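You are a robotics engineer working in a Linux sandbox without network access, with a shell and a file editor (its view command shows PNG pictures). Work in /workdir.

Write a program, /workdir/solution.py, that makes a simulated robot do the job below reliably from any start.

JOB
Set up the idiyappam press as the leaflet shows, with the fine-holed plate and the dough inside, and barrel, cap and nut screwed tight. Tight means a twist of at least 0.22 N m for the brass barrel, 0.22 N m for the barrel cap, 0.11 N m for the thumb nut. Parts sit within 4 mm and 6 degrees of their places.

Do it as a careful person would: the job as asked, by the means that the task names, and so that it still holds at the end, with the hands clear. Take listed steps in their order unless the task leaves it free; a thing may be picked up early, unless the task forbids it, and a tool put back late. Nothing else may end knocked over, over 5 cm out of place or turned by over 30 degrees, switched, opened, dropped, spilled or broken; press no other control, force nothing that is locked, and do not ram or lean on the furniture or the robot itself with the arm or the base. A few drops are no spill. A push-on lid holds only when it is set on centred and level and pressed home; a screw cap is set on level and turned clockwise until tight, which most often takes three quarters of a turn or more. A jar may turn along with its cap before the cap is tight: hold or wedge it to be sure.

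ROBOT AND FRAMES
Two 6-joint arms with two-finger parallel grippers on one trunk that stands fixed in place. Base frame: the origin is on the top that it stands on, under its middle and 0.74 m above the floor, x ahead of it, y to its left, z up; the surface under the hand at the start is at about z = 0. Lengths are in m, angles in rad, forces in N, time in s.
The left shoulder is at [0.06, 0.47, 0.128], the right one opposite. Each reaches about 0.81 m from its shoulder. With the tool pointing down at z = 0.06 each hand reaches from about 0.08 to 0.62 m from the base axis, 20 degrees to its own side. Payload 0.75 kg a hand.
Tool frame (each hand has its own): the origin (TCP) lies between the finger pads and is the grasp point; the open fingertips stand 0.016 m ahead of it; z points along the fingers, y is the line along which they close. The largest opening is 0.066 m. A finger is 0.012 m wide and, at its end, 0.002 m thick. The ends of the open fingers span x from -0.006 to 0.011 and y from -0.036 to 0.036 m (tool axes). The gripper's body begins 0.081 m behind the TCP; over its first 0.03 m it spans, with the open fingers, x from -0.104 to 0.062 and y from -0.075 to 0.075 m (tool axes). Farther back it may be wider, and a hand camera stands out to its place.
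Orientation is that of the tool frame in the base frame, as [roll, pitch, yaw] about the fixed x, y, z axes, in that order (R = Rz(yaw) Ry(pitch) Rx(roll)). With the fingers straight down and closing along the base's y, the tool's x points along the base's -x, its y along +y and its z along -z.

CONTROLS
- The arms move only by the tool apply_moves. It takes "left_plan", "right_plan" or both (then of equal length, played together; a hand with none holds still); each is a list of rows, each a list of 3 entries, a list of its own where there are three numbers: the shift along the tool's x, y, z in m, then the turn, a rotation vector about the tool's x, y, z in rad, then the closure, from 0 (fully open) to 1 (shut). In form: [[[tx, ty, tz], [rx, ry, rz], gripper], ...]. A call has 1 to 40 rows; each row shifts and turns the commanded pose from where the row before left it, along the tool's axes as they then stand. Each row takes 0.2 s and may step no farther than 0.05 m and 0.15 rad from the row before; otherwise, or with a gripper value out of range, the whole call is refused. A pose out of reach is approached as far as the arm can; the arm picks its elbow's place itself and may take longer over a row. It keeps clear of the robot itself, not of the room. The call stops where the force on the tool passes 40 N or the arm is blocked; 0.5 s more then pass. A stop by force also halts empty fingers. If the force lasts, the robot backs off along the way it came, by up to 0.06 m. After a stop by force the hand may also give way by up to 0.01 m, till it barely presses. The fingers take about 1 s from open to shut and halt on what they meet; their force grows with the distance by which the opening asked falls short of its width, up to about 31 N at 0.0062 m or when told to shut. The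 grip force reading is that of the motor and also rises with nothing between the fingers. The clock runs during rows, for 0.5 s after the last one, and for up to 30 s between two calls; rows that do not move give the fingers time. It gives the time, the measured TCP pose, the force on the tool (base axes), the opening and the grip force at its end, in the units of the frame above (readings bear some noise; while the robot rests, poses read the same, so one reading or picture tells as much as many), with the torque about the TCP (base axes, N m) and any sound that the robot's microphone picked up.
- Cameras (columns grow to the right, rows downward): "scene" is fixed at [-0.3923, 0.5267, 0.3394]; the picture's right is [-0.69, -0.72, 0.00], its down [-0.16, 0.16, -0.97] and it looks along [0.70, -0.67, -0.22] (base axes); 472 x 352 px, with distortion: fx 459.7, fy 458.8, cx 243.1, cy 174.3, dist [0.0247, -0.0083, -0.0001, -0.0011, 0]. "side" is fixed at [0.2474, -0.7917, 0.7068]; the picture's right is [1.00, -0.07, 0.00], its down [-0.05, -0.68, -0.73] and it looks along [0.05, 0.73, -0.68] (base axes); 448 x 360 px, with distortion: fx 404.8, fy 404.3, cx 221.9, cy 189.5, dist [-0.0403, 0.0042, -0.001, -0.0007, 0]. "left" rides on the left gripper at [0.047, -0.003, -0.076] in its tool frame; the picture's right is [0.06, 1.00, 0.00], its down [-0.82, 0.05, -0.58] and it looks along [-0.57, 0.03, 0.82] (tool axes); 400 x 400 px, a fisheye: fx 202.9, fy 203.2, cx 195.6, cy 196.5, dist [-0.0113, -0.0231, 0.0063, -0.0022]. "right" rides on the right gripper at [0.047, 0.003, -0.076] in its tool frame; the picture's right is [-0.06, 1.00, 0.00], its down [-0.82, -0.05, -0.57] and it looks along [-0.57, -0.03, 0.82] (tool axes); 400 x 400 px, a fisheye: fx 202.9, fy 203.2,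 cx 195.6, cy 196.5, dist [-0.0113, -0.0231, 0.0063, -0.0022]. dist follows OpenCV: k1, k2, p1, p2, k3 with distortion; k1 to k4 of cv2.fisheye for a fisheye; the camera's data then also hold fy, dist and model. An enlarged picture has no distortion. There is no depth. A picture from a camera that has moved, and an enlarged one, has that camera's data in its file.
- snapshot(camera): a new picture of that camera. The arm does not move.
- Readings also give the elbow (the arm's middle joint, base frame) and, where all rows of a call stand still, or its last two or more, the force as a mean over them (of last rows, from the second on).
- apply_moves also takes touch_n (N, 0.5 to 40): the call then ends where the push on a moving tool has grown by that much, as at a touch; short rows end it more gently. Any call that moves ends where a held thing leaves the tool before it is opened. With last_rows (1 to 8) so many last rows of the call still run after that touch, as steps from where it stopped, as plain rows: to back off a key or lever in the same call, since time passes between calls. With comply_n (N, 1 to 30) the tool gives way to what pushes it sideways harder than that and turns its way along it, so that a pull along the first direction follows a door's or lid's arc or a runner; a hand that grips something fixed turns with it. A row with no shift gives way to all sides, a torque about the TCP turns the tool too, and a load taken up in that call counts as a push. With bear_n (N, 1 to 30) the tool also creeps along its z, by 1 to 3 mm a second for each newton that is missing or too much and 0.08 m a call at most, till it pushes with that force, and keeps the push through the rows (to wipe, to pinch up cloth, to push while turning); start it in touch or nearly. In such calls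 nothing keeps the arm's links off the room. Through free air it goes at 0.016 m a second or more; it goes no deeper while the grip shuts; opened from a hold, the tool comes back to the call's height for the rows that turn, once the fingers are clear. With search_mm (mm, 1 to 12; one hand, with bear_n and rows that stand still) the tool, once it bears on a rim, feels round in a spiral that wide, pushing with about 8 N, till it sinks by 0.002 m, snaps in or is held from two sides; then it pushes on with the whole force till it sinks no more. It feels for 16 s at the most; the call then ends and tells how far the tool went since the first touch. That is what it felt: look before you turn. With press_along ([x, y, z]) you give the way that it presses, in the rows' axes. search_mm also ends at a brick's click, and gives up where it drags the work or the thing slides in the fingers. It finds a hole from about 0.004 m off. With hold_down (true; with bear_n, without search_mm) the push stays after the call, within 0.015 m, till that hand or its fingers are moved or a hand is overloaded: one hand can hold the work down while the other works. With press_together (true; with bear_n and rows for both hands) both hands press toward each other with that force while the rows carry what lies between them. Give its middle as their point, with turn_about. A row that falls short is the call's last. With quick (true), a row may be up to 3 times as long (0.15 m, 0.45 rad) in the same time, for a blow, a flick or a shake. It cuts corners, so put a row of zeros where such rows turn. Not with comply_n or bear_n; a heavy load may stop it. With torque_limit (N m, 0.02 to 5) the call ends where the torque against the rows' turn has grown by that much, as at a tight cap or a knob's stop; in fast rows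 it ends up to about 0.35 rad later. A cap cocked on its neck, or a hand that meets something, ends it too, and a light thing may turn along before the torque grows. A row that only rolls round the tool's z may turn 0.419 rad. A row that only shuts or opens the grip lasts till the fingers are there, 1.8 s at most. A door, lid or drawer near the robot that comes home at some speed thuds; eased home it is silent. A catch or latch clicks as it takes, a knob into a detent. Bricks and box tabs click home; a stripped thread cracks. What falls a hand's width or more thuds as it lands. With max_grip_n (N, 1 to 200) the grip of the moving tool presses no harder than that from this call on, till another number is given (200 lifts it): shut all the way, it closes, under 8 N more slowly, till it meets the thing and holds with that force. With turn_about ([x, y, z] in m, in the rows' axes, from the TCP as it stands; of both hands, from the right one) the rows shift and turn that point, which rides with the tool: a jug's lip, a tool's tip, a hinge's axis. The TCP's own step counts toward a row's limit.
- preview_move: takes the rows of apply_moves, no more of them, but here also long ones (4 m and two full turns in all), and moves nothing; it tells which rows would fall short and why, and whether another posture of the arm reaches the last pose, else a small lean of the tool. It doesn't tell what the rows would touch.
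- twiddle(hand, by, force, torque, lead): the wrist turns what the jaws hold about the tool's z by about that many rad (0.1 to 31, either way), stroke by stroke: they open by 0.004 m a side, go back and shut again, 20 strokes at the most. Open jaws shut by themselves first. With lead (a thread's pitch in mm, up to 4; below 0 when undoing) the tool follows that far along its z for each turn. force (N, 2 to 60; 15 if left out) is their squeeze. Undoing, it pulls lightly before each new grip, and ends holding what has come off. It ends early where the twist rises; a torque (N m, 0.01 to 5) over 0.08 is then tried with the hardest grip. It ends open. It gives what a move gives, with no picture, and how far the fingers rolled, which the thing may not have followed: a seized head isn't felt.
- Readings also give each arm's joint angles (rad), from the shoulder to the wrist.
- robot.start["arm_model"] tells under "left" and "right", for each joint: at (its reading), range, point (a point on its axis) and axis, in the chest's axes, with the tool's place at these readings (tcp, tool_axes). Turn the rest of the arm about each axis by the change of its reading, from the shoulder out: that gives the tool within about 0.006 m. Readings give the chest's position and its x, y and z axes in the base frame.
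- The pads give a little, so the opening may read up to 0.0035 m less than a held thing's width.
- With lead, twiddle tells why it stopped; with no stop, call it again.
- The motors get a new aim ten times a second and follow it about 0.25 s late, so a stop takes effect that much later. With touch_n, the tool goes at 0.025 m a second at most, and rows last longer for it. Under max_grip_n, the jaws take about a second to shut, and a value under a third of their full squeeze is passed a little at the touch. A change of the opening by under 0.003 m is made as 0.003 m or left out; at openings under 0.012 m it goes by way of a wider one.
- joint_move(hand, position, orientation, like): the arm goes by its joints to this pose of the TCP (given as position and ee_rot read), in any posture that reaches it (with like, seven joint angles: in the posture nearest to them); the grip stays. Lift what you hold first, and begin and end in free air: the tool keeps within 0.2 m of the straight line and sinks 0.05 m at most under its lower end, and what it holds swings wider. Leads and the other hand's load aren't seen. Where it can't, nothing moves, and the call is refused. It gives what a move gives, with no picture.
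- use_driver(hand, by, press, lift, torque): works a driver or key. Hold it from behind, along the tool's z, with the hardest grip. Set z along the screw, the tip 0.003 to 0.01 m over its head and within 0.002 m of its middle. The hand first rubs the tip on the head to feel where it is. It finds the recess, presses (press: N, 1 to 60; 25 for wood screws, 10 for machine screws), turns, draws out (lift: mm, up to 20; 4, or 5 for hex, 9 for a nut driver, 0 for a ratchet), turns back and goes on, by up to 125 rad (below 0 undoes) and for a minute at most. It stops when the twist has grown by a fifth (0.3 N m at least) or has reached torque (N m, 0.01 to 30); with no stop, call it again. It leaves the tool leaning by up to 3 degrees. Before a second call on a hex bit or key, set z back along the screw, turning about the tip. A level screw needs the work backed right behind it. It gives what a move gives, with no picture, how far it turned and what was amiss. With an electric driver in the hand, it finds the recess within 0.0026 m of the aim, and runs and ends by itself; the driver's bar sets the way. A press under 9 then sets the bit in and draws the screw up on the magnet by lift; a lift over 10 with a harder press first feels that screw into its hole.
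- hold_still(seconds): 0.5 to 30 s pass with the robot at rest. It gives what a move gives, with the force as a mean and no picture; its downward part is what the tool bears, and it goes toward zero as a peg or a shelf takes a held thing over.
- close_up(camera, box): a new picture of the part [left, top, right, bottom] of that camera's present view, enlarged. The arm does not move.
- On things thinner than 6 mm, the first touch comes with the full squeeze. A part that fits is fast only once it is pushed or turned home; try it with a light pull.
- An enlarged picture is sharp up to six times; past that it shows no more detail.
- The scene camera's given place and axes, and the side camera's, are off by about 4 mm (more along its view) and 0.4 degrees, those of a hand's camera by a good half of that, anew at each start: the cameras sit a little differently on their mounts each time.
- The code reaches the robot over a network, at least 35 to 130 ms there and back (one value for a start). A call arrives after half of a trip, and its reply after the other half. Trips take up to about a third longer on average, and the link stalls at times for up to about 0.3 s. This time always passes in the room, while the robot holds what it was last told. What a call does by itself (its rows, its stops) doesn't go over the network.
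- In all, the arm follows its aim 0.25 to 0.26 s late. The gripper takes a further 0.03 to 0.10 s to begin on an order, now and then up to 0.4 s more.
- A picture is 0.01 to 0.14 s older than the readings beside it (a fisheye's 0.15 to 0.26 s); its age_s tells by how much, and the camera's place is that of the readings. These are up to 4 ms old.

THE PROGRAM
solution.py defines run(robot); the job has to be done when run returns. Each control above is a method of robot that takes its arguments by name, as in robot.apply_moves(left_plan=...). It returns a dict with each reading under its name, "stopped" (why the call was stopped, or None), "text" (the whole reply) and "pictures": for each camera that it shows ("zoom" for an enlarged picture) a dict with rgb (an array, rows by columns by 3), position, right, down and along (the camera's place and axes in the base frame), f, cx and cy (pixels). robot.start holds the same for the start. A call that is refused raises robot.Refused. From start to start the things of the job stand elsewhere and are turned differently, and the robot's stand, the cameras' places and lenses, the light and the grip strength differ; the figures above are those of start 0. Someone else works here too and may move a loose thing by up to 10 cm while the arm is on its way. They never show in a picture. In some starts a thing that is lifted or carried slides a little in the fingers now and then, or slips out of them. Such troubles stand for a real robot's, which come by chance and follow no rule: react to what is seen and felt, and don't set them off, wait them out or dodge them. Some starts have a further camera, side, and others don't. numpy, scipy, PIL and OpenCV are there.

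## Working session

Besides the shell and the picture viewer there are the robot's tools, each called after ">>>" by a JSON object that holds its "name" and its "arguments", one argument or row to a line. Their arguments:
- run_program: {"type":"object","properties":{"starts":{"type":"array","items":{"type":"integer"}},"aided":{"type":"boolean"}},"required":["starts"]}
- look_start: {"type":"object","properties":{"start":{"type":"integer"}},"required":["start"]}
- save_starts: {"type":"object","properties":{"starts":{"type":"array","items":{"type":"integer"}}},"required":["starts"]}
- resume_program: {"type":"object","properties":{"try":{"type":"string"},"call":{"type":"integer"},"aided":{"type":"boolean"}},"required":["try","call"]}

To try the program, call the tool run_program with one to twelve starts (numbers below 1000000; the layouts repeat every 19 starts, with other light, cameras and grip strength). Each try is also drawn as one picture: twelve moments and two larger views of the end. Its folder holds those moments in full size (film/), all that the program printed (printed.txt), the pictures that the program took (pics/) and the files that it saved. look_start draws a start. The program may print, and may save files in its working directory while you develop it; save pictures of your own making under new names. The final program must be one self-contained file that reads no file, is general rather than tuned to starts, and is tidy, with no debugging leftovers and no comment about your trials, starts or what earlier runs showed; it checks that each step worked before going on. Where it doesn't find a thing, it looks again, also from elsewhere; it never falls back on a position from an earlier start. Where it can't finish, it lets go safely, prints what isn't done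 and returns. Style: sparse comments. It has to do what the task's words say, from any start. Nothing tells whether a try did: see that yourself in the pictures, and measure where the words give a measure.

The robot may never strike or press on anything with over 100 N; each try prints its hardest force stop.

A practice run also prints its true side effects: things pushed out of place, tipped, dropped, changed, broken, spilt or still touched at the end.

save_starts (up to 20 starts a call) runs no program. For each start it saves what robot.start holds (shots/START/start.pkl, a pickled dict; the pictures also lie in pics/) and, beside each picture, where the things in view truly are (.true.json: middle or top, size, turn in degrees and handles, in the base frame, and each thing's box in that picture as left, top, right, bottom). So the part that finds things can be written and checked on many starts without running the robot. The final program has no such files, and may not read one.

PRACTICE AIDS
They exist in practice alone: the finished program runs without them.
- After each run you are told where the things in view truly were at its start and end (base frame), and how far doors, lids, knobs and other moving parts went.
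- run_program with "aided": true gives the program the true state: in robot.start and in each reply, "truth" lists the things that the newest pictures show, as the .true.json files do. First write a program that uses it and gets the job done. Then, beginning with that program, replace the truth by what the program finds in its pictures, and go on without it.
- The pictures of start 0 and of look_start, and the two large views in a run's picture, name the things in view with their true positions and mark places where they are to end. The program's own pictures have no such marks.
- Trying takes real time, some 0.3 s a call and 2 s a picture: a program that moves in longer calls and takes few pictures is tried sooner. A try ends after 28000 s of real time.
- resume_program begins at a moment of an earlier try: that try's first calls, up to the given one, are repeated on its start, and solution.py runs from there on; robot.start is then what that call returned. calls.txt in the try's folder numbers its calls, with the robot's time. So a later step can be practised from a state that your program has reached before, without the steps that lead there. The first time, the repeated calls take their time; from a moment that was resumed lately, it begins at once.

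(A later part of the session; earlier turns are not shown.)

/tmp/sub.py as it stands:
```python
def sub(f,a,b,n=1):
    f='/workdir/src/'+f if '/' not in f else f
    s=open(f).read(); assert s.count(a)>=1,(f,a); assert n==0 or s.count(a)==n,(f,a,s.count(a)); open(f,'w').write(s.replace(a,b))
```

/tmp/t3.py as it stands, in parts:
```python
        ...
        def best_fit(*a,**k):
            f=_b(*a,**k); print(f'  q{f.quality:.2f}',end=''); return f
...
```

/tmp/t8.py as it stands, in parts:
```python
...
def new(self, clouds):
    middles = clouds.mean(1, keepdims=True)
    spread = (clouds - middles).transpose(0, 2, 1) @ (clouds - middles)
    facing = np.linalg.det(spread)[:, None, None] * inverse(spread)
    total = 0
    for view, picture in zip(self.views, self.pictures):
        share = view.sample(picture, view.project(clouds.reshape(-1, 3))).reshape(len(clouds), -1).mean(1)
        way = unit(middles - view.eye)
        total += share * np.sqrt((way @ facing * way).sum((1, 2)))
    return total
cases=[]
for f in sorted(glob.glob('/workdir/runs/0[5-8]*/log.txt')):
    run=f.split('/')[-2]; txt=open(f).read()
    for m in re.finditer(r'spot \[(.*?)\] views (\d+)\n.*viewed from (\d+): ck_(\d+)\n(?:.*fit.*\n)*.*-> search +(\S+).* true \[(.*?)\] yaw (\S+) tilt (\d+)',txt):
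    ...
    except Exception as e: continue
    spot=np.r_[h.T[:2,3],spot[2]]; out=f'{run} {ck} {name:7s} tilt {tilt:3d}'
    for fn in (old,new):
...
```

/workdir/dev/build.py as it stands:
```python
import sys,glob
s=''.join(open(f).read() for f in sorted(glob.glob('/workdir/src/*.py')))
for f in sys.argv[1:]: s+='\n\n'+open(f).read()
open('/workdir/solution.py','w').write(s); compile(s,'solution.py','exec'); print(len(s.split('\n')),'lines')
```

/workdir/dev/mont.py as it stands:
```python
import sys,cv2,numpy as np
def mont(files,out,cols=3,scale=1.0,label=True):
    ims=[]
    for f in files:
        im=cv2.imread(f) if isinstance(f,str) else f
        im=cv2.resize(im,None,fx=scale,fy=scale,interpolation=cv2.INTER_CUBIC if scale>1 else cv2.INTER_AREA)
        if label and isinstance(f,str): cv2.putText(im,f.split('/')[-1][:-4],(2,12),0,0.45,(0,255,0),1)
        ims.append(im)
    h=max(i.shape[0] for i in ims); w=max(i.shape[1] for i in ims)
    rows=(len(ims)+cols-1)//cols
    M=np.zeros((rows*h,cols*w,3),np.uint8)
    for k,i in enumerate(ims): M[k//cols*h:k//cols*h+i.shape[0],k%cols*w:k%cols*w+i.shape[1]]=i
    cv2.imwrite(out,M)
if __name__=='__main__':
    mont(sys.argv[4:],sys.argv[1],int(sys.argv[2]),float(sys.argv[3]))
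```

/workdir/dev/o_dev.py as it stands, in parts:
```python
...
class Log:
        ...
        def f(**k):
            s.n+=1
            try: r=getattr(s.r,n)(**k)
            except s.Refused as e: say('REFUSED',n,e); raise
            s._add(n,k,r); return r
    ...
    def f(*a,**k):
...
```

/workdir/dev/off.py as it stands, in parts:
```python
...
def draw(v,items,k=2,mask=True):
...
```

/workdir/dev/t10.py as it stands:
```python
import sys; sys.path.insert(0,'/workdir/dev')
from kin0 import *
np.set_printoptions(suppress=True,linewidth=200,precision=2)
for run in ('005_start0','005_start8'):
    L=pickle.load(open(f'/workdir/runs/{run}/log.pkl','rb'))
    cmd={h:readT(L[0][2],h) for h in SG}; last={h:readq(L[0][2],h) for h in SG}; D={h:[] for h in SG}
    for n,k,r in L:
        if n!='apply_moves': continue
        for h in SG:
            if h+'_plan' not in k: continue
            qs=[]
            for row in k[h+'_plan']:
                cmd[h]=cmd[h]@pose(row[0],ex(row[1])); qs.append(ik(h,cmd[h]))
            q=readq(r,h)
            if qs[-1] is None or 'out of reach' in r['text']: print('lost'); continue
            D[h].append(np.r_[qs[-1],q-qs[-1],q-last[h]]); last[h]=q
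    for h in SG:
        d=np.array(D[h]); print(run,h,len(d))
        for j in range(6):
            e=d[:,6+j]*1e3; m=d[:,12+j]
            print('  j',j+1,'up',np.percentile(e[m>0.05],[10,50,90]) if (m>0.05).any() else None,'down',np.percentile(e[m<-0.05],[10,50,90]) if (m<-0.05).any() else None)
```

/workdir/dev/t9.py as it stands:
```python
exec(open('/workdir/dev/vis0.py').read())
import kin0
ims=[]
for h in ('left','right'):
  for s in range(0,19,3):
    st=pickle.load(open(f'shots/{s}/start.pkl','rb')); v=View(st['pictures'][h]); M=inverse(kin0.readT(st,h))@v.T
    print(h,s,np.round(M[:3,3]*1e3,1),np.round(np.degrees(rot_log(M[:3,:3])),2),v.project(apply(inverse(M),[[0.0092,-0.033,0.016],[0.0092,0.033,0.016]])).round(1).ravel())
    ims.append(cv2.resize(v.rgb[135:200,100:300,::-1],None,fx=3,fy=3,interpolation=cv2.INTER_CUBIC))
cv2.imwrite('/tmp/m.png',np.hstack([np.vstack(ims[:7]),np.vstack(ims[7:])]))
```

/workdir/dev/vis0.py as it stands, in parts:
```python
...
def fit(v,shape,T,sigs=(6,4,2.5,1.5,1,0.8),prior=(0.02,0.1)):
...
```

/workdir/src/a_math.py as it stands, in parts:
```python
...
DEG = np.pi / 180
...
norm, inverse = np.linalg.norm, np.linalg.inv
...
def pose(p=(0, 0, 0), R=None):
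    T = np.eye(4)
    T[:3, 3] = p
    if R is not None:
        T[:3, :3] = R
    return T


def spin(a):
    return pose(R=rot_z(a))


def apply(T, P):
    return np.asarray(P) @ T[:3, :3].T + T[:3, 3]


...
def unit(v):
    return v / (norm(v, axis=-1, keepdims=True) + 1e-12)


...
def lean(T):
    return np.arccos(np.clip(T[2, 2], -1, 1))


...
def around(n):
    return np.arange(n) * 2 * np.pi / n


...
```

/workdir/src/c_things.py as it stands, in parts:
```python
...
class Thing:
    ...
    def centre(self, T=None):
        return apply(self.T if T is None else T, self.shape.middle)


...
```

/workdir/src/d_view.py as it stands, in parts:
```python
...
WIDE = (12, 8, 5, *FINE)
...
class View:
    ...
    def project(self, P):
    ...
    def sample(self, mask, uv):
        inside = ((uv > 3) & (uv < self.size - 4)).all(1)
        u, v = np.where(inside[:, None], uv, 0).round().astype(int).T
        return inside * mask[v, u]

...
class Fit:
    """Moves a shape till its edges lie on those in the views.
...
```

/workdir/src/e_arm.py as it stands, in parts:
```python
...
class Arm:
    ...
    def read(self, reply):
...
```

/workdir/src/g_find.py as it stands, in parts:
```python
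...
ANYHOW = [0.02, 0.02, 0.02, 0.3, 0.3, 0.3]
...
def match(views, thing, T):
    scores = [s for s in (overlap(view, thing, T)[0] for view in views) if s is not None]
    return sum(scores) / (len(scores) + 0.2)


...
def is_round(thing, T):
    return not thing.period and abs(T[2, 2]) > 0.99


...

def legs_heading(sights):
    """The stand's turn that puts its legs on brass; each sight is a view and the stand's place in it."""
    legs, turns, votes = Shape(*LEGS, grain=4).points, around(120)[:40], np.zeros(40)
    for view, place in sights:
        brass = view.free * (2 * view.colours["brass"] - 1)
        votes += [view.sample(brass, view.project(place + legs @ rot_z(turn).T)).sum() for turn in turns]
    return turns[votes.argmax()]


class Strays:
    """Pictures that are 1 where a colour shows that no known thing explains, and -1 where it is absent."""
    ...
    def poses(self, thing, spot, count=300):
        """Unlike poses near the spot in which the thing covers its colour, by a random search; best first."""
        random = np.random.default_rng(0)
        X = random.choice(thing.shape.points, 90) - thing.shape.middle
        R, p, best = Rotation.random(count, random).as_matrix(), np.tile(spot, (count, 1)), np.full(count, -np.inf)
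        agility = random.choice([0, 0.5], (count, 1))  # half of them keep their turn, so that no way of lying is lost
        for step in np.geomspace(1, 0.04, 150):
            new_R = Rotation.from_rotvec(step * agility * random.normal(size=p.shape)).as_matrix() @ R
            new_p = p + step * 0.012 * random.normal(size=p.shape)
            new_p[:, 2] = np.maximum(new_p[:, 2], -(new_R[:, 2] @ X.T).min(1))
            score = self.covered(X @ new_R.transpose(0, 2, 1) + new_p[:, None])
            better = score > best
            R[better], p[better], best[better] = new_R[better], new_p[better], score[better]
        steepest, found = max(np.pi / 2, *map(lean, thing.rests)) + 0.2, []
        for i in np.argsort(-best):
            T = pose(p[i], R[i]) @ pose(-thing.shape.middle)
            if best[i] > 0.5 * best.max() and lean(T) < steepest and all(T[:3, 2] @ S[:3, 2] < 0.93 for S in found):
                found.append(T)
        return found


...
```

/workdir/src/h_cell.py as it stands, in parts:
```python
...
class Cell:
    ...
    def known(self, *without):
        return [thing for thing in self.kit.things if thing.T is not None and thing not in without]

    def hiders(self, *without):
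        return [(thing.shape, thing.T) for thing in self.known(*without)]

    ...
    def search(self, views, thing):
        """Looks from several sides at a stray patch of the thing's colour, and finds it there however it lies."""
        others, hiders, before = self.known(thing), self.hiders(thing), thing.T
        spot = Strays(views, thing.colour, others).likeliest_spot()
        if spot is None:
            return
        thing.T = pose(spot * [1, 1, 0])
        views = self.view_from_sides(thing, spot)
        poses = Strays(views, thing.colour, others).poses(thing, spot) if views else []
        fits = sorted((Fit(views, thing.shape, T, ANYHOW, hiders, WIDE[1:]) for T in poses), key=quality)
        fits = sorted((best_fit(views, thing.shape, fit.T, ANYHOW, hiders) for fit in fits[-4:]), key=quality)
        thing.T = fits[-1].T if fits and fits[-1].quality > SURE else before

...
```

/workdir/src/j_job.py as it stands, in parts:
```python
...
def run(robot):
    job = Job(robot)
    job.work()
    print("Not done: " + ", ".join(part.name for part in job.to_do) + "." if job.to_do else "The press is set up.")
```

```bash
cd /workdir; cat > /tmp/e5.py <<'EOF'
exec(open('/tmp/sub.py').read())
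sub('g_find.py','''        total = 0
        for view, picture in zip(self.views, self.pictures):
            uv = view.project(clouds.reshape(-1, 3))
            share = view.sample(picture, uv).reshape(len(clouds), -1).mean(1)
            uv = uv.reshape(len(clouds), -1, 2) / view.focal
            uv -= uv.mean(1, keepdims=True)
            total += share * np.sqrt(np.abs(np.linalg.det(uv.transpose(0, 2, 1) @ uv)))
        return total
''','''        middles, total = clouds.mean(1, keepdims=True), 0
        scatter = (clouds - middles).transpose(0, 2, 1) @ (clouds - middles)
        facing = np.linalg.det(scatter)[:, None, None] * inverse(scatter)
        for view, picture in zip(self.views, self.pictures):
            share = view.sample(picture, view.project(clouds.reshape(-1, 3))).reshape(len(clouds), -1).mean(1)
            way = unit(middles - view.eye)
            total += share * np.sqrt((way @ facing * way).sum((1, 2)))
        return total
''')
sub('g_find.py','''        X = random.choice(thing.shape.points, 90) - thing.shape.middle
''','''        X, body = (random.choice(shape.points, 90) - thing.patch.middle for shape in (thing.patch, thing.shape))
''')
sub('g_find.py','-(new_R[:, 2] @ X.T).min(1))','-(new_R[:, 2] @ body.T).min(1))')
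sub('g_find.py','T = pose(p[i], R[i]) @ pose(-thing.shape.middle)','T = pose(p[i], R[i]) @ pose(-thing.patch.middle)')
EOF
python3 /tmp/e5.py; python3 - <<'EOF'
s=open('/tmp/t8.py').read()
a=s.index("    spot=np.r_[h.T"); 
s=s[:a]+'''    if name not in('nut','plunger','cap'): continue
    spot=np.r_[apply(h.T,h.patch.middle)[:2],spot[2]]; out=f'{run} {ck} {name:7s} tilt {tilt:3d}'
    P=Strays(V,h.colour,J.known(h)).poses(h,spot); H=J.hiders(h)
    fits=sorted((Fit(V,h.shape,T,ANYHOW,H,WIDE[1:]) for T in P),key=quality)
    for lo,hi in((0,45),(45,135),(135,181)):
        F=[f for f in fits if lo<=lean(f.T)/DEG<hi]
        if F: f=best_fit(V,h.shape,F[-1].T,ANYHOW,H); out+=f' | {F[-1].quality:.2f}>q{f.quality:.2f} e{norm(h.centre(f.T)-c)*1e3:3.0f} L{lean(f.T)/DEG:3.0f}'
    print(out,flush=True)
'''
open('/tmp/t9.py','w').write(s)
EOF
(timeout 550 python3 /tmp/t9.py 0 > /tmp/o0.txt 2>&1 &  timeout 550 python3 /tmp/t9.py 1 > /tmp/o1.txt 2>&1; wait); sort /tmp/o0.txt /tmp/o1.txt
```

```text
055_start53 443 nut     tilt   0 | 0.72>q0.72 e  3 L  1 | 0.56>q0.57 e  6 L 74 | 0.56>q0.56 e  6 L180
055_start72 528 nut     tilt   0 | 0.74>q0.74 e  4 L  1 | 0.56>q0.57 e  6 L 74 | 0.57>q0.57 e  7 L180
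069_start25 351 cap     tilt   0 | 0.73>q0.73 e  6 L  0 | 0.21>q0.25 e 18 L136 | 0.45>q0.45 e 10 L180
069_start27 637 nut     tilt   0 | 0.72>q0.72 e  4 L  1 | 0.45>q0.46 e  6 L 52 | 0.53>q0.54 e  7 L180
069_start33 600 nut     tilt 180 | 0.68>q0.68 e  7 L  0 | 0.45>q0.45 e  9 L 51 | 0.66>q0.66 e  7 L180
069_start39 357 cap     tilt   0 | 0.68>q0.68 e  6 L  0 | 0.25>q0.31 e 12 L128 | 0.40>q0.40 e 10 L180
069_start39 405 cap     tilt   0 | 0.69>q0.69 e  4 L  0 | 0.25>q0.28 e  4 L 50 | 0.46>q0.46 e  8 L180
069_start43 322 cap     tilt   0 | 0.72>q0.72 e 11 L  0 | 0.32>q0.33 e 11 L132 | 0.45>q0.46 e 14 L180
069_start48 307 plunger tilt 100 | 0.63>q0.64 e  2 L100
069_start48 558 nut     tilt   0 | 0.73>q0.73 e  2 L  1 | 0.51>q0.51 e  5 L 52 | 0.53>q0.52 e  5 L175
076_start21 270 plunger tilt   0 | 0.68>q0.69 e  7 L  0
076_start41 330 cap     tilt   0 | 0.72>q0.72 e  4 L  0 | 0.26>q0.26 e 15 L 40 | 0.44>q0.45 e  9 L179
080_start66 375 cap     tilt   0 | 0.61>q0.61 e  5 L  0 | 0.25>q0.26 e 21 L 49 | 0.41>q0.42 e  9 L179
082_start86 590 nut     tilt  90 | 0.43>q0.42 e  6 L 15 | 0.63>q0.63 e  3 L 90 | 0.35>q0.37 e  6 L138
082_start86 623 nut     tilt  90 | 0.43>q0.43 e  5 L 44 | 0.64>q0.64 e  2 L 90 | 0.36>q0.37 e  4 L141
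083_start117 365 cap     tilt   0 | 0.71>q0.71 e  3 L  0 | 0.46>q0.46 e  9 L180
```

```bash
cd /workdir; cat > /tmp/e6.py <<'EOF'
exec(open('/tmp/sub.py').read())
sub('h_cell.py','''        fits = sorted((Fit(views, thing.shape, T, ANYHOW, hiders, WIDE[1:]) for T in poses), key=quality)
        fits = sorted((best_fit(views, thing.shape, fit.T, ANYHOW, hiders) for fit in fits[-4:]), key=quality)
''','''        fits = sorted((Fit(views, thing.shape, T, ANYHOW, hiders, WIDE[1:]) for T in poses), key=merit)
        fits = sorted((best_fit(views, thing.shape, fit.T, ANYHOW, hiders) for fit in fits[-4:]), key=merit)
''')
sub('g_find.py','''def legs_heading(sights):''','''def merit(fit):
    """A fit's quality, allowing for the finer edges that an underside has to match."""
    return fit.quality + 0.02 * lean(fit.T)


def legs_heading(sights):''')
EOF
python3 /tmp/e6.py; python3 - <<'EOF'
s=open('/tmp/t8.py').read()
a=s.index("    spot=np.r_[h.T"); 
s=s[:a]+'''    spot=np.r_[apply(h.T,h.patch.middle)[:2],spot[2]]; out=f'{run} {ck} {name:7s} tilt {tilt:3d}'
    P=Strays(V,h.colour,J.known(h)).poses(h,spot); H=J.hiders(h)
    fits=sorted((Fit(V,h.shape,T,ANYHOW,H,WIDE[1:]) for T in P),key=merit)
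    fits=sorted((best_fit(V,h.shape,f.T,ANYHOW,H) for f in fits[-4:]),key=merit)
    f=fits[-1]; e=norm(h.centre(f.T)-c)*1e3
    print('BAD' if e>7 or abs(lean(f.T)/DEG-tilt)>4 or f.quality<0.6 else 'ok',out,f'q{f.quality:.2f} e{e:3.0f} L{lean(f.T)/DEG:3.0f}',flush=True)
'''
open('/tmp/t9.py','w').write(s)
EOF
(timeout 550 python3 /tmp/t9.py 0 > /tmp/o0.txt 2>&1 &  timeout 550 python3 /tmp/t9.py 1 > /tmp/o1.txt 2>&1; wait); cat /tmp/o0.txt /tmp/o1.txt | grep -v "^ok"; cat /tmp/o0.txt /tmp/o1.txt | grep -c "^ok"; grep -h "tilt 180" /tmp/o?.txt
```

```text
BAD 053_start44 128 fine-ho tilt  31 q0.70 e 41 L 26
BAD 080_start81 464 handle  tilt   0 q0.71 e 10 L  4
BAD 082_start86 293 dough   tilt  90 q0.53 e  1 L 81
BAD 055_start62 457 handle  tilt   0 q0.70 e 12 L  5
BAD 069_start33 600 nut     tilt 180 q0.66 e  7 L180
BAD 069_start43 322 cap     tilt   0 q0.72 e 11 L  0
BAD 076_start71 495 handle  tilt 180 q0.76 e  7 L  0
37
BAD 069_start33 600 nut     tilt 180 q0.66 e  7 L180
BAD 076_start71 495 handle  tilt 180 q0.76 e  7 L  0
```

```bash
cd /workdir; python3 - <<'EOF'
s=open('/tmp/t9.py').read()
s=s.replace("    key=(run[4:]","    if (run,ck) not in (('082_start86',293),('080_start81',464),('069_start33',316)): continue\n    key=(run[4:]").replace("cases[int(sys.argv[1])::2]","cases")
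s=s.replace("    fits=sorted((best_fit","    for T in P[:8]:\n        f=Fit(V,h.shape,T,ANYHOW,H,WIDE[1:]); g=Fit(V,h.shape,T,ANYHOW,H,WIDE); print('  ',((h.centre(T)-c)*1e3).round(),(T[:3,2]).round(2),'->',f'{f.quality:.2f}',((h.centre(f.T)-c)*1e3).round(),f.T[:3,2].round(2),f'{g.quality:.2f}')\n    for i,v in enumerate(V): cv2.imwrite(f'/tmp/a{ck}_{i}.png',draw(v,[(h.shape,fits[-1].T)],1))\n    fits=sorted((best_fit")
open('/tmp/t10.py','w').write(s)
EOF
python3 /tmp/t10.py; python3 dev/mont.py /tmp/m.png 4 0.7 /tmp/a293_?.png /tmp/a464_?.png
```

```text
   [-2. -2.  1.] [-0.47  0.88 -0.04] -> 0.69 [-4. -3. -1.] [-0.31  0.95 -0.  ] 0.69
   [-10.  -2.   3.] [ 0.25 -0.89  0.37] -> 0.70 [-4. -3. -1.] [ 0.31 -0.95  0.  ] 0.70
   [-1. -4.  4.] [-0.23  0.94  0.27] -> 0.71 [-4. -3. -1.] [-0.31  0.95  0.  ] 0.71
   [-5. -2.  1.] [-0.02 -1.    0.09] -> 0.70 [-4. -3. -1.] [ 0.31 -0.95  0.  ] 0.70
   [-2. -2.  0.] [ 0.38 -0.92  0.01] -> 0.70 [-4. -3. -0.] [ 0.31 -0.95  0.  ] 0.70
   [-13.   1.   6.] [ 0.28 -0.57  0.78] -> 0.32 [-4.  0.  4.] [ 0.23 -0.5   0.83] 0.30
   [-9. -7.  0.] [ 0.28  0.96 -0.02] -> 0.34 [-5. -4. -2.] [-0.06  1.    0.01] 0.70
   [2. 2. 2.] [-0.88 -0.35  0.32] -> 0.26 [ 1. -6. -4.] [-0.91 -0.38  0.15] 0.29
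ok 069_start33 316 dough   tilt  90 q0.70 e  5 L 90
   [ 8. -8.  4.] [-0.99  0.13  0.02] -> 0.45 [ 9. -0.  7.] [-0.91  0.12 -0.4 ] 0.48
   [ 8. -7.  6.] [ 0.99 -0.13  0.02] -> 0.47 [ 9. -0.  7.] [ 0.91 -0.12  0.41] 0.49
   [ 7. -6.  5.] [ 0.46 -0.06  0.88] -> 0.67 [ 8. -0.  3.] [0.05 0.01 1.  ] 0.67
   [10.  2.  8.] [ 0.87 -0.12  0.49] -> 0.46 [ 9. -0.  7.] [ 0.9  -0.13  0.41] 0.46
   [11. -3.  6.] [ 0.08 -0.08  0.99] -> 0.68 [ 9. -0.  3.] [-0.04  0.02  1.  ] 0.67
   [  9. -13.   5.] [-0.38  0.07  0.92] -> 0.70 [ 9. -0.  3.] [-0.08  0.03  1.  ] 0.70
BAD 080_start81 464 handle  tilt   0 q0.71 e 10 L  4
   [-9. -8.  2.] [0.76 0.49 0.43] -> 0.29 [-17.  -8.  -8.] [0.64 0.33 0.7 ] 0.29
   [ 0. -8.  2.] [-0.4   0.89  0.21] -> 0.19 [-2. -5.  6.] [-0.46  0.89  0.08] 0.17
   [ -5. -12.   2.] [-0.05  0.99  0.1 ] -> 0.24 [-1. -5.  7.] [-0.33  0.94  0.08] 0.23
   [-5.  8.  8.] [0.31 0.29 0.9 ] -> 0.25 [-10.  -5.  -7.] [0.3  0.29 0.91] 0.29
   [-12.   5.   6.] [0.93 0.02 0.37] -> 0.15 [-17.   2.   0.] [ 0.84 -0.11  0.54] 0.17
   [-7. 11.  3.] [ 0.29 -0.9   0.33] -> 0.19 [-7.  5.  2.] [ 0.18 -0.95  0.27] 0.23
   [ 0. -9.  4.] [-0.59  0.79 -0.19] -> 0.21 [-2. -8.  2.] [-0.56  0.79 -0.25] 0.20
   [ 1. -3.  7.] [0.67 0.15 0.73] -> 0.25 [ 3.  2. 14.] [0.65 0.27 0.71] 0.25
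BAD 082_start86 293 dough   tilt  90 q0.53 e  1 L 81
```

View /tmp/m.png

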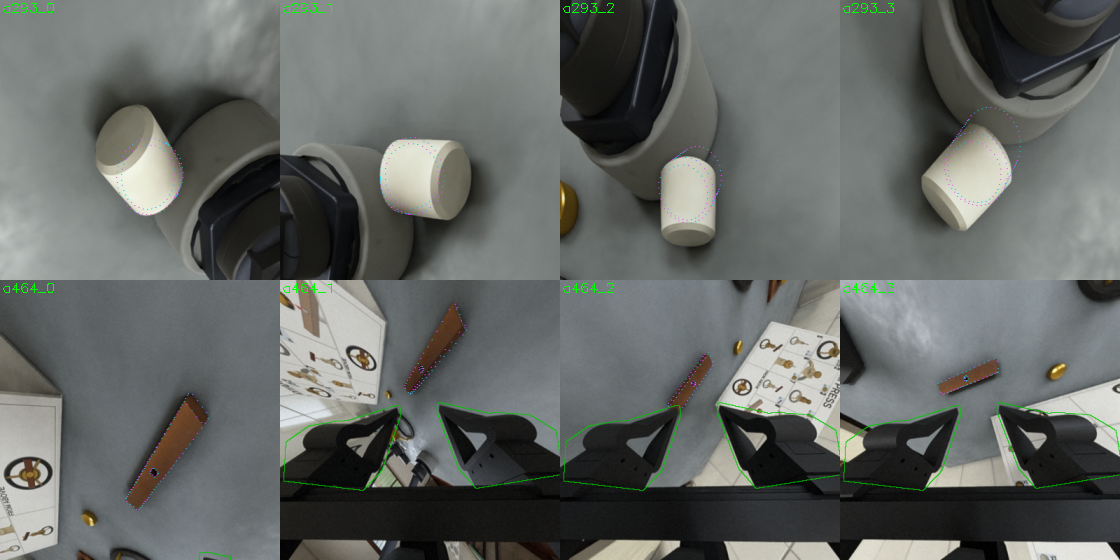

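```bash
cd /workdir; cat > /tmp/e7.py <<'EOF'
exec(open('/tmp/sub.py').read())
sub('g_find.py','''def merit(fit):''','''def lying_at(thing, spot):
    """Poses in which the thing may rest on the table at the spot."""
    return [pose(spot * [1, 1, 0]) @ spin(a) @ rest for rest in thing.rests
            for a in ([0] if is_round(thing, rest) else around(12))]


def merit(fit):''')
sub('h_cell.py','''        fits = sorted((Fit(views, thing.shape, T, ANYHOW, hiders, WIDE[1:]) for T in poses), key=merit)
''','''        poses += lying_at(thing, thing.centre(poses[0])) if poses else []
        fits = sorted((Fit(views, thing.shape, T, ANYHOW, hiders, WIDE[1:]) for T in poses), key=merit)
''')
EOF
python3 /tmp/e7.py; sed -i 's/^    fits=sorted((Fit(V/    P+=lying_at(h,h.centre(P[0]))\n    fits=sorted((Fit(V/' /tmp/t9.py
(timeout 570 python3 /tmp/t9.py 0 > /tmp/o0.txt 2>&1 &  timeout 570 python3 /tmp/t9.py 1 > /tmp/o1.txt 2>&1; wait); cat /tmp/o0.txt /tmp/o1.txt | grep -v "^ok"; cat /tmp/o0.txt /tmp/o1.txt | grep -c "^ok"; grep -h "dough" /tmp/o?.txt
```

```text
BAD 053_start44 128 fine-ho tilt  31 q0.70 e 41 L 26
BAD 080_start81 464 handle  tilt   0 q0.71 e 10 L  4
BAD 055_start62 457 handle  tilt   0 q0.70 e 12 L  4
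BAD 069_start33 600 nut     tilt 180 q0.66 e  7 L180
BAD 069_start43 322 cap     tilt   0 q0.72 e 11 L  0
BAD 076_start71 495 handle  tilt 180 q0.75 e  7 L  1
38
ok 069_start33 316 dough   tilt  90 q0.70 e  5 L 90
ok 082_start86 293 dough   tilt  90 q0.76 e  1 L 90
ok 069_start25 242 dough   tilt   0 q0.79 e  3 L  0
```

```bash
cd /workdir; python3 dev/build.py dev/o_dev.py
```

```text
2241 lines
```

>>> {"name": "run_program", "arguments": {
  "starts": [118,119,120,121,122,123,124,144,147,151,134,136],
  "aided": true
}}

```text
start 118: the program ran to its end; ended at 1099 s after 716 calls; force stops 0; side effects: none; picture: runs/084_start118/film.png
truly, at the start (base frame, m): press stand middle [0.234, 0.031, 0.036], turned 131.0 degrees; fine-holed plate middle [0.366, 0.3, 0.026], turned -93.0 degrees; dough roll middle [0.247, 0.365, 0.027], turned -91.0 degrees; brass plunger middle [0.121, -0.147, 0.053], turned 55.0 degrees; cross handle middle [0.186, -0.241, 0.008], turned -150.0 degrees; brass barrel middle [0.073, 0.209, 0.04], turned -71.0 degrees; barrel cap middle [0.366, -0.195, 0.012], turned 124.0 degrees; thumb nut middle [0.085, -0.069, 0.01], turned 110.0 degrees; slotted plate middle [0.361, 0.22, 0.026], turned -63.0 degrees; leaflet middle [0.546, -0.04, 0.133], turned -94.0 degrees; plate rest middle [0.366, 0.3, 0.011], turned -93.0 degrees; star plate middle [0.37, 0.38, 0.026], turned -93.0 degrees; steel saucer middle [0.247, 0.365, 0.006], turned -91.0 degrees
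truly, at the end (base frame, m): press stand middle [0.234, 0.031, 0.036], turned 131.0 degrees; fine-holed plate middle [0.234, 0.031, 0.072], turned -31.0 degrees; dough roll middle [0.235, 0.03, 0.098], turned -42.0 degrees; brass plunger middle [0.234, 0.031, 0.173], turned -78.0 degrees; cross handle middle [0.234, 0.031, 0.206], turned -169.0 degrees; brass barrel middle [0.234, 0.031, 0.1], turned 154.0 degrees; barrel cap middle [0.234, 0.031, 0.14], turned -26.0 degrees; thumb nut middle [0.234, 0.031, 0.224], turned -69.0 degrees; star plate middle [0.37, 0.38, 0.026], turned -93.0 degrees; steel saucer middle [0.246, 0.365, 0.006], turned -91.0 degrees; plate rest middle [0.366, 0.3, 0.011], turned -93.0 degrees; steel canister middle [0.59, 0.62, 0.068], turned -76.0 degrees; slotted plate middle [0.361, 0.22, 0.026], turned -63.0 degrees
Trouble: there is no clear way for the right arm.
left to do: [] calls 716 t 1099 cpu 95

start 119: the program ran to its end; ended at 1211 s after 819 calls; force stops 0; side effects: none; picture: runs/084_start119/film.png
truly, at the start (base frame, m): press stand middle [0.188, 0.008, 0.036], turned 114.0 degrees; fine-holed plate middle [0.35, 0.253, 0.026], turned -92.0 degrees; dough roll middle [0.074, 0.281, 0.027], turned -120.0 degrees; brass plunger middle [0.206, -0.243, 0.053], turned -116.0 degrees; cross handle middle [0.338, -0.206, 0.008], turned 82.0 degrees; brass barrel middle [0.228, 0.213, 0.029], turned 169.0 degrees; barrel cap middle [0.123, -0.202, 0.012], turned -44.0 degrees; thumb nut middle [0.355, -0.057, 0.01], turned 155.0 degrees; slotted plate middle [0.347, 0.173, 0.026], turned -62.0 degrees; plate rest middle [0.35, 0.253, 0.011], turned -92.0 degrees; leaflet middle [0.523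, -0.032, 0.133], turned -96.0 degrees; star plate middle [0.353, 0.333, 0.026], turned -92.0 degrees; steel saucer middle [0.074, 0.281, 0.006], turned -120.0 degrees
truly, at the end (base frame, m): press stand middle [0.219, 0.03, 0.036], turned 117.0 degrees; fine-holed plate middle [0.219, 0.03, 0.072], turned 11.0 degrees; dough roll middle [0.22, 0.03, 0.098], turned -84.0 degrees; brass plunger middle [0.218, 0.03, 0.173], turned 56.0 degrees; cross handle middle [0.218, 0.03, 0.207], turned 57.0 degrees; brass barrel middle [0.219, 0.03, 0.1], turned -143.0 degrees; barrel cap middle [0.219, 0.03, 0.14], turned 141.0 degrees; thumb nut middle [0.218, 0.03, 0.224], turned 136.0 degrees; star plate middle [0.353, 0.333, 0.026], turned -92.0 degrees; plate rest middle [0.35, 0.253, 0.011], turned -92.0 degrees; steel canister middle [0.59, 0.62, 0.068], turned -76.0 degrees; steel saucer middle [0.074, 0.281, 0.006], turned -120.0 degrees; slotted plate middle [0.347, 0.173, 0.026], turned -62.0 degrees
Trouble: the left arm was stopped on its way.
Trouble: the handle is not where it was.
left to do: [] calls 819 t 1210 cpu 93

start 120: the program ran to its end; ended at 1135 s after 712 calls; force stops 0; side effects: none; picture: runs/084_start120/film.png
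truly, at the start (base frame, m): press stand middle [0.223, -0.086, 0.036], turned 87.0 degrees; fine-holed plate middle [0.299, 0.145, 0.026], turned -90.0 degrees; dough roll middle [0.075, 0.196, 0.027], turned -117.0 degrees; brass plunger middle [0.138, -0.225, 0.053], turned -68.0 degrees; cross handle middle [0.363, -0.087, 0.008], turned 94.0 degrees; brass barrel middle [0.149, 0.047, 0.029], turned -1.0 degrees; barrel cap middle [0.195, -0.331, 0.012], turned -96.0 degrees; thumb nut middle [0.384, -0.344, 0.01], turned -144.0 degrees; steel canister middle [0.59, 0.47, 0.068], turned -76.0 degrees; leaflet middle [0.541, -0.122, 0.133], turned -85.0 degrees; star plate middle [0.299, 0.225, 0.026], turned -90.0 degrees; slotted plate middle [0.298, 0.065, 0.026], turned -60.0 degrees; plate rest middle [0.299, 0.145, 0.011], turned -90.0 degrees
truly, at the end (base frame, m): press stand middle [0.223, -0.086, 0.036], turned 87.0 degrees; fine-holed plate middle [0.223, -0.086, 0.072], turned -45.0 degrees; dough roll middle [0.225, -0.086, 0.098], turned -34.0 degrees; brass plunger middle [0.224, -0.086, 0.173], turned 144.0 degrees; cross handle middle [0.224, -0.086, 0.207], turned -33.0 degrees; brass barrel middle [0.223, -0.086, 0.1], turned -120.0 degrees; barrel cap middle [0.223, -0.086, 0.14], turned -22.0 degrees; thumb nut middle [0.224, -0.086, 0.224], turned -138.0 degrees; steel canister middle [0.59, 0.47, 0.068], turned -76.0 degrees; star plate middle [0.299, 0.225, 0.026], turned -90.0 degrees; plate rest middle [0.299, 0.145, 0.011], turned -90.0 degrees
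left to do: [] calls 712 t 1135 cpu 82

start 121: the program ran to its end; ended at 1032 s after 709 calls; force stops 0; side effects: none; picture: runs/084_start121/film.png
truly, at the start (base frame, m): press stand middle [0.16, -0.055, 0.036], turned -97.0 degrees; fine-holed plate middle [0.319, 0.229, 0.026], turned -90.0 degrees; dough roll middle [0.175, 0.282, 0.027], turned -60.0 degrees; brass plunger middle [0.226, -0.235, 0.053], turned -1.0 degrees; cross handle middle [0.315, -0.368, 0.008], turned -18.0 degrees; brass barrel middle [0.166, 0.106, 0.029], turned 108.0 degrees; barrel cap middle [0.12, -0.225, 0.012], turned -154.0 degrees; thumb nut middle [0.301, 0.024, 0.01], turned -8.0 degrees; slotted plate middle [0.319, 0.149, 0.026], turned -60.0 degrees; plate rest middle [0.319, 0.229, 0.011], turned -90.0 degrees; leaflet middle [0.53, -0.175, 0.133], turned -95.0 degrees; star plate middle [0.32, 0.309, 0.026], turned -90.0 degrees; steel saucer middle [0.175, 0.282, 0.006], turned -60.0 degrees
truly, at the end (base frame, m): press stand middle [0.181, -0.073, 0.036], turned -100.0 degrees; fine-holed plate middle [0.18, -0.072, 0.072], turned 43.0 degrees; dough roll middle [0.18, -0.074, 0.098], turned 62.0 degrees; brass plunger middle [0.181, -0.072, 0.173], turned -43.0 degrees; cross handle middle [0.181, -0.072, 0.207], turned 139.0 degrees; brass barrel middle [0.181, -0.073, 0.1], turned -135.0 degrees; barrel cap middle [0.181, -0.073, 0.14], turned 25.0 degrees; thumb nut middle [0.181, -0.072, 0.224], turned -116.0 degrees; star plate middle [0.32, 0.309, 0.026], turned -90.0 degrees; steel canister middle [0.59, 0.52, 0.068], turned -76.0 degrees; steel saucer middle [0.175, 0.282, 0.006], turned -60.0 degrees; plate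 rest middle [0.319, 0.229, 0.011], turned -90.0 degrees; slotted plate middle [0.319, 0.149, 0.026], turned -60.0 degrees; leaflet middle [0.53, -0.175, 0.133], turned -95.0 degrees
left to do: [] calls 709 t 1032 cpu 72

start 122: the program ran to its end; ended at 1217 s after 782 calls; force stops 0; side effects: none; picture: runs/084_start122/film.png
truly, at the start (base frame, m): press stand middle [0.276, 0.011, 0.036], turned -102.0 degrees; fine-holed plate middle [0.406, 0.279, 0.026], turned -93.0 degrees; dough roll middle [0.265, 0.39, 0.027], turned -75.0 degrees; brass plunger middle [0.426, -0.113, 0.053], turned -34.0 degrees; cross handle middle [0.213, -0.331, 0.008], turned -32.0 degrees; brass barrel middle [0.162, 0.207, 0.029], turned 140.0 degrees; barrel cap middle [0.221, -0.139, 0.012], turned -87.0 degrees; thumb nut middle [0.361, -0.241, 0.01], turned 86.0 degrees; slotted plate middle [0.401, 0.2, 0.026], turned -63.0 degrees; plate rest middle [0.406, 0.279, 0.011], turned -93.0 degrees; leaflet middle [0.615, 0.097, 0.133], turned -94.0 degrees; star plate middle [0.41, 0.359, 0.026], turned -93.0 degrees; steel saucer middle [0.265, 0.39, 0.006], turned -75.0 degrees
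truly, at the end (base frame, m): press stand middle [0.262, 0.034, 0.036], turned -104.0 degrees; fine-holed plate middle [0.262, 0.034, 0.072], turned -165.0 degrees; dough roll middle [0.262, 0.032, 0.098], turned -20.0 degrees; brass plunger middle [0.261, 0.034, 0.173], turned -47.0 degrees; cross handle middle [0.261, 0.034, 0.207], turned -44.0 degrees; brass barrel middle [0.262, 0.034, 0.1], turned -114.0 degrees; barrel cap middle [0.262, 0.034, 0.14], turned 84.0 degrees; thumb nut middle [0.261, 0.034, 0.224], turned 33.0 degrees; steel saucer middle [0.265, 0.39, 0.006], turned -75.0 degrees; star plate middle [0.41, 0.359, 0.026], turned -93.0 degrees; plate rest middle [0.406, 0.279, 0.011], turned -93.0 degrees; slotted plate middle [0.401, 0.2, 0.026], turned -63.0 degrees; steel canister middle [0.69, 0.62, 0.068], turned -76.0 degrees
Trouble: the cap is not where it was.
left to do: [] calls 782 t 1217 cpu 129

start 123: the program ran to its end; ended at 1087 s after 723 calls; force stops 0; side effects: none; picture: runs/084_start123/film.png
truly, at the start (base frame, m): press stand middle [0.162, 0.047, 0.036], turned -76.0 degrees; fine-holed plate middle [0.409, 0.255, 0.026], turned -84.0 degrees; dough roll middle [0.287, 0.21, 0.027], turned -91.0 degrees; brass plunger middle [0.459, -0.371, 0.053], turned -97.0 degrees; cross handle middle [0.295, -0.099, 0.008], turned 2.0 degrees; brass barrel middle [0.341, -0.018, 0.029], turned -50.0 degrees; barrel cap middle [0.203, -0.221, 0.012], turned 19.0 degrees; thumb nut middle [0.349, -0.409, 0.01], turned -14.0 degrees; slotted plate middle [0.418, 0.176, 0.026], turned -54.0 degrees; steel saucer middle [0.287, 0.21, 0.006], turned -91.0 degrees; plate rest middle [0.409, 0.255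, 0.011], turned -84.0 degrees; leaflet middle [0.596, -0.093, 0.133], turned -87.0 degrees; star plate middle [0.4, 0.335, 0.026], turned -84.0 degrees
truly, at the end (base frame, m): press stand middle [0.19, 0.064, 0.036], turned -76.0 degrees; fine-holed plate middle [0.189, 0.064, 0.072], turned -30.0 degrees; dough roll middle [0.19, 0.063, 0.098], turned -30.0 degrees; brass plunger middle [0.189, 0.064, 0.173], turned -74.0 degrees; cross handle middle [0.189, 0.064, 0.207], turned 105.0 degrees; brass barrel middle [0.19, 0.064, 0.1], turned 136.0 degrees; barrel cap middle [0.19, 0.064, 0.14], turned 160.0 degrees; thumb nut middle [0.189, 0.064, 0.224], turned -125.0 degrees; star plate middle [0.4, 0.335, 0.026], turned -84.0 degrees; plate rest middle [0.409, 0.255, 0.011], turned -84.0 degrees; steel saucer middle [0.287, 0.21, 0.006], turned -91.0 degrees; steel canister middle [0.64, 0.57, 0.068], turned -76.0 degrees; slotted plate middle [0.418, 0.176, 0.026], turned -54.0 degrees
Trouble: the cap is not where it was.
left to do: [] calls 723 t 1087 cpu 93

start 124: the program ran to its end; ended at 1102 s after 687 calls; force stops 0; side effects: none; picture: runs/084_start124/film.png
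truly, at the start (base frame, m): press stand middle [0.229, -0.106, 0.036], turned -178.0 degrees; fine-holed plate middle [0.279, 0.178, 0.026], turned -90.0 degrees; dough roll middle [0.059, 0.225, 0.027], turned -61.0 degrees; brass plunger middle [0.035, -0.298, 0.053], turned 178.0 degrees; cross handle middle [0.217, -0.359, 0.008], turned -175.0 degrees; brass barrel middle [0.11, 0.077, 0.029], turned -167.0 degrees; barrel cap middle [0.074, -0.127, 0.012], turned 30.0 degrees; thumb nut middle [0.261, -0.271, 0.01], turned 148.0 degrees; steel canister middle [0.54, 0.52, 0.068], turned -76.0 degrees; star plate middle [0.279, 0.258, 0.026], turned -90.0 degrees; plate rest middle [0.279, 0.178, 0.011], turned -90.0 degrees
truly, at the end (base frame, m): press stand middle [0.229, -0.105, 0.036], turned -178.0 degrees; fine-holed plate middle [0.228, -0.105, 0.072], turned -45.0 degrees; dough roll middle [0.23, -0.106, 0.098], turned 16.0 degrees; brass plunger middle [0.228, -0.106, 0.173], turned 59.0 degrees; cross handle middle [0.228, -0.106, 0.207], turned -118.0 degrees; brass barrel middle [0.229, -0.105, 0.1], turned -115.0 degrees; barrel cap middle [0.229, -0.105, 0.14], turned -88.0 degrees; thumb nut middle [0.228, -0.106, 0.224], turned -13.0 degrees; steel canister middle [0.54, 0.52, 0.068], turned -76.0 degrees; star plate middle [0.279, 0.258, 0.026], turned -90.0 degrees; plate rest middle [0.279, 0.178, 0.011], turned -90.0 degrees; steel saucer middle [0.059, 0.225, 0.006], turned -61.0 degrees
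left to do: [] calls 687 t 1102 cpu 93

start 144: the program ran to its end; ended at 1145 s after 756 calls; force stops 0; side effects: none; picture: runs/084_start144/film.png
truly, at the start (base frame, m): press stand middle [0.2, 0.04, 0.036], turned -77.0 degrees; fine-holed plate middle [0.354, 0.24, 0.026], turned -94.0 degrees; dough roll middle [0.159, 0.341, 0.027], turned -84.0 degrees; brass plunger middle [0.143, -0.321, 0.053], turned -7.0 degrees; cross handle middle [0.334, -0.183, 0.008], turned -3.0 degrees; brass barrel middle [0.229, 0.203, 0.029], turned 162.0 degrees; barrel cap middle [0.153, -0.124, 0.012], turned 37.0 degrees; thumb nut middle [0.23, -0.131, 0.01], turned -14.0 degrees; slotted plate middle [0.348, 0.16, 0.026], turned -64.0 degrees; plate rest middle [0.354, 0.24, 0.011], turned -94.0 degrees; leaflet middle [0.524, 0.072, 0.133], turned -84.0 degrees; star plate middle [0.359, 0.32, 0.026], turned -94.0 degrees; steel saucer middle [0.159, 0.341, 0.006], turned -84.0 degrees
truly, at the end (base frame, m): press stand middle [0.2, 0.04, 0.036], turned -77.0 degrees; fine-holed plate middle [0.2, 0.04, 0.072], turned -60.0 degrees; dough roll middle [0.201, 0.041, 0.098], turned 14.0 degrees; brass plunger middle [0.2, 0.04, 0.173], turned -16.0 degrees; cross handle middle [0.2, 0.04, 0.207], turned 162.0 degrees; brass barrel middle [0.2, 0.04, 0.1], turned -150.0 degrees; barrel cap middle [0.2, 0.04, 0.14], turned -177.0 degrees; thumb nut middle [0.2, 0.04, 0.224], turned -30.0 degrees; star plate middle [0.359, 0.32, 0.026], turned -94.0 degrees; steel saucer middle [0.159, 0.341, 0.006], turned -84.0 degrees; plate rest middle [0.354, 0.24, 0.011], turned -94.0 degrees; slotted plate middle [0.348, 0.16, 0.026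], turned -64.0 degrees
Trouble: the left arm was stopped on its way.
left to do: [] calls 756 t 1145 cpu 95

start 147: the program ran to its end; ended at 1163 s after 769 calls; force stops 0; side effects: none; picture: runs/084_start147/film.png
truly, at the start (base frame, m): press stand middle [0.287, 0.013, 0.036], turned 94.0 degrees; fine-holed plate middle [0.464, 0.237, 0.026], turned -83.0 degrees; dough roll middle [0.272, 0.248, 0.027], turned -72.0 degrees; brass plunger middle [0.439, -0.252, 0.053], turned 102.0 degrees; cross handle middle [0.434, -0.355, 0.008], turned -155.0 degrees; brass barrel middle [0.405, 0.472, 0.029], turned 75.0 degrees; barrel cap middle [0.279, -0.21, 0.012], turned -177.0 degrees; thumb nut middle [0.251, -0.389, 0.01], turned -164.0 degrees; slotted plate middle [0.473, 0.157, 0.026], turned -53.0 degrees; steel saucer middle [0.272, 0.248, 0.006], turned -72.0 degrees; plate rest middle [0.464, 0.237, 0.011], turned -83.0 degrees; star plate middle [0.454, 0.316, 0.026], turned -83.0 degrees; leaflet middle [0.657, -0.039, 0.133], turned -91.0 degrees
truly, at the end (base frame, m): press stand middle [0.298, 0.054, 0.036], turned 90.0 degrees; fine-holed plate middle [0.298, 0.054, 0.072], turned -151.0 degrees; dough roll middle [0.298, 0.053, 0.098], turned 23.0 degrees; brass plunger middle [0.297, 0.054, 0.173], turned -30.0 degrees; cross handle middle [0.297, 0.054, 0.207], turned -31.0 degrees; brass barrel middle [0.298, 0.054, 0.1], turned -120.0 degrees; barrel cap middle [0.298, 0.054, 0.14], turned 167.0 degrees; thumb nut middle [0.297, 0.054, 0.224], turned -54.0 degrees; star plate middle [0.454, 0.316, 0.026], turned -83.0 degrees; steel saucer middle [0.272, 0.248, 0.006], turned -72.0 degrees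; plate rest middle [0.464, 0.237, 0.011], turned -83.0 degrees; steel canister middle [0.69, 0.62, 0.068], turned -76.0 degrees; slotted plate middle [0.473, 0.157, 0.026], turned -53.0 degrees
Trouble: the right arm was stopped on its way.
left to do: [] calls 769 t 1163 cpu 104

start 151: the program ran to its end; ended at 1304 s after 780 calls; force stops 0; side effects: none; picture: runs/084_start151/film.png
truly, at the start (base frame, m): press stand middle [0.39, -0.024, 0.036], turned -55.0 degrees; fine-holed plate middle [0.434, 0.297, 0.026], turned -89.0 degrees; dough roll middle [0.277, 0.319, 0.027], turned -111.0 degrees; brass plunger middle [0.158, -0.037, 0.053], turned 67.0 degrees; cross handle middle [0.394, -0.316, 0.008], turned 89.0 degrees; brass barrel middle [0.261, 0.197, 0.029], turned -164.0 degrees; barrel cap middle [0.192, -0.242, 0.012], turned 115.0 degrees; thumb nut middle [0.467, -0.172, 0.01], turned -89.0 degrees; slotted plate middle [0.435, 0.217, 0.026], turned -59.0 degrees; plate rest middle [0.434, 0.297, 0.011], turned -89.0 degrees; leaflet middle [0.641, -0.019, 0.133], turned -86.0 degrees; steel saucer middle [0.277, 0.319, 0.006], turned -111.0 degrees; star plate middle [0.433, 0.377, 0.026], turned -89.0 degrees
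truly, at the end (base frame, m): press stand middle [0.286, -0.085, 0.036], turned -48.0 degrees; fine-holed plate middle [0.286, -0.085, 0.072], turned 144.0 degrees; dough roll middle [0.285, -0.086, 0.098], turned 100.0 degrees; brass plunger middle [0.286, -0.085, 0.173], turned -77.0 degrees; cross handle middle [0.286, -0.085, 0.207], turned 11.0 degrees; brass barrel middle [0.286, -0.085, 0.1], turned -126.0 degrees; barrel cap middle [0.286, -0.085, 0.14], turned 146.0 degrees; thumb nut middle [0.286, -0.085, 0.224], turned -45.0 degrees; star plate middle [0.433, 0.377, 0.026], turned -89.0 degrees; steel saucer middle [0.276, 0.319, 0.006], turned -111.0 degrees; plate rest middle [0.434, 0.297, 0.011], turned -89.0 degrees; slotted plate middle [0.435, 0.217, 0.026], turned -59.0 degrees; steel canister middle [0.69, 0.62, 0.068], turned -76.0 degrees
Trouble: the stand is not where it was.
left to do: [] calls 780 t 1304 cpu 144

start 134: the program ran to its end; ended at 1136 s after 750 calls; force stops 0; side effects: none; picture: runs/084_start134/film.png
truly, at the start (base frame, m): press stand middle [0.233, 0.105, 0.036], turned -73.0 degrees; fine-holed plate middle [0.404, 0.346, 0.026], turned -96.0 degrees; dough roll middle [0.285, 0.378, 0.027], turned -96.0 degrees; brass plunger middle [0.461, 0.099, 0.053], turned -152.0 degrees; cross handle middle [0.54, -0.328, 0.008], turned 70.0 degrees; brass barrel middle [0.514, 0.313, 0.029], turned 51.0 degrees; barrel cap middle [0.239, -0.411, 0.012], turned -152.0 degrees; thumb nut middle [0.289, -0.076, 0.01], turned 165.0 degrees; slotted plate middle [0.396, 0.266, 0.026], turned -66.0 degrees; plate rest middle [0.404, 0.346, 0.011], turned -96.0 degrees; steel saucer middle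 [0.285, 0.378, 0.006], turned -96.0 degrees; leaflet middle [0.625, -0.017, 0.133], turned -95.0 degrees; star plate middle [0.412, 0.426, 0.026], turned -96.0 degrees
truly, at the end (base frame, m): press stand middle [0.233, 0.105, 0.036], turned -73.0 degrees; fine-holed plate middle [0.233, 0.105, 0.072], turned -150.0 degrees; dough roll middle [0.232, 0.107, 0.098], turned -118.0 degrees; brass plunger middle [0.233, 0.106, 0.173], turned 166.0 degrees; cross handle middle [0.233, 0.105, 0.207], turned 167.0 degrees; brass barrel middle [0.233, 0.105, 0.1], turned -135.0 degrees; barrel cap middle [0.233, 0.105, 0.14], turned 85.0 degrees; thumb nut middle [0.233, 0.106, 0.224], turned 10.0 degrees; star plate middle [0.412, 0.426, 0.026], turned -96.0 degrees; steel saucer middle [0.285, 0.378, 0.006], turned -96.0 degrees; plate rest middle [0.404, 0.346, 0.011], turned -96.0 degrees; slotted plate middle [0.396, 0.266, 0.026], turned -66.0 degrees
Trouble: the left arm was stopped on its way.
left to do: [] calls 750 t 1136 cpu 109

start 136: the program ran to its end; ended at 989 s after 657 calls; force stops 0; side effects: none; picture: runs/084_start136/film.png
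truly, at the start (base frame, m): press stand middle [0.181, 0.004, 0.036], turned 160.0 degrees; fine-holed plate middle [0.308, 0.287, 0.026], turned -88.0 degrees; dough roll middle [0.16, 0.316, 0.027], turned -105.0 degrees; brass plunger middle [0.048, -0.143, 0.053], turned 7.0 degrees; cross handle middle [0.183, -0.25, 0.008], turned 179.0 degrees; brass barrel middle [0.361, 0.04, 0.029], turned -74.0 degrees; barrel cap middle [0.454, -0.296, 0.012], turned 75.0 degrees; thumb nut middle [0.128, -0.158, 0.01], turned -92.0 degrees; slotted plate middle [0.31, 0.207, 0.026], turned -58.0 degrees; leaflet middle [0.563, 0.057, 0.133], turned -90.0 degrees; plate rest middle [0.308, 0.287, 0.011], turned -88.0 degrees; star plate middle [0.305, 0.367, 0.026], turned -88.0 degrees; steel saucer middle [0.16, 0.316, 0.006], turned -105.0 degrees
truly, at the end (base frame, m): press stand middle [0.246, -0.068, 0.036], turned 159.0 degrees; fine-holed plate middle [0.246, -0.068, 0.072], turned 90.0 degrees; dough roll middle [0.246, -0.068, 0.098], turned 24.0 degrees; brass plunger middle [0.247, -0.069, 0.173], turned -137.0 degrees; cross handle middle [0.247, -0.069, 0.207], turned -140.0 degrees; brass barrel middle [0.246, -0.068, 0.1], turned 136.0 degrees; barrel cap middle [0.246, -0.068, 0.14], turned -135.0 degrees; thumb nut middle [0.247, -0.069, 0.224], turned 10.0 degrees; star plate middle [0.305, 0.367, 0.026], turned -88.0 degrees; plate rest middle [0.308, 0.287, 0.011], turned -88.0 degrees; steel saucer middle [0.16, 0.316, 0.006], turned -105.0 degrees; steel canister middle [0.59, 0.62, 0.068], turned -76.0 degrees; slotted plate middle [0.31, 0.207, 0.026], turned -58.0 degrees
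Trouble: the stand is not where it was.
left to do: [] calls 657 t 989 cpu 69
```

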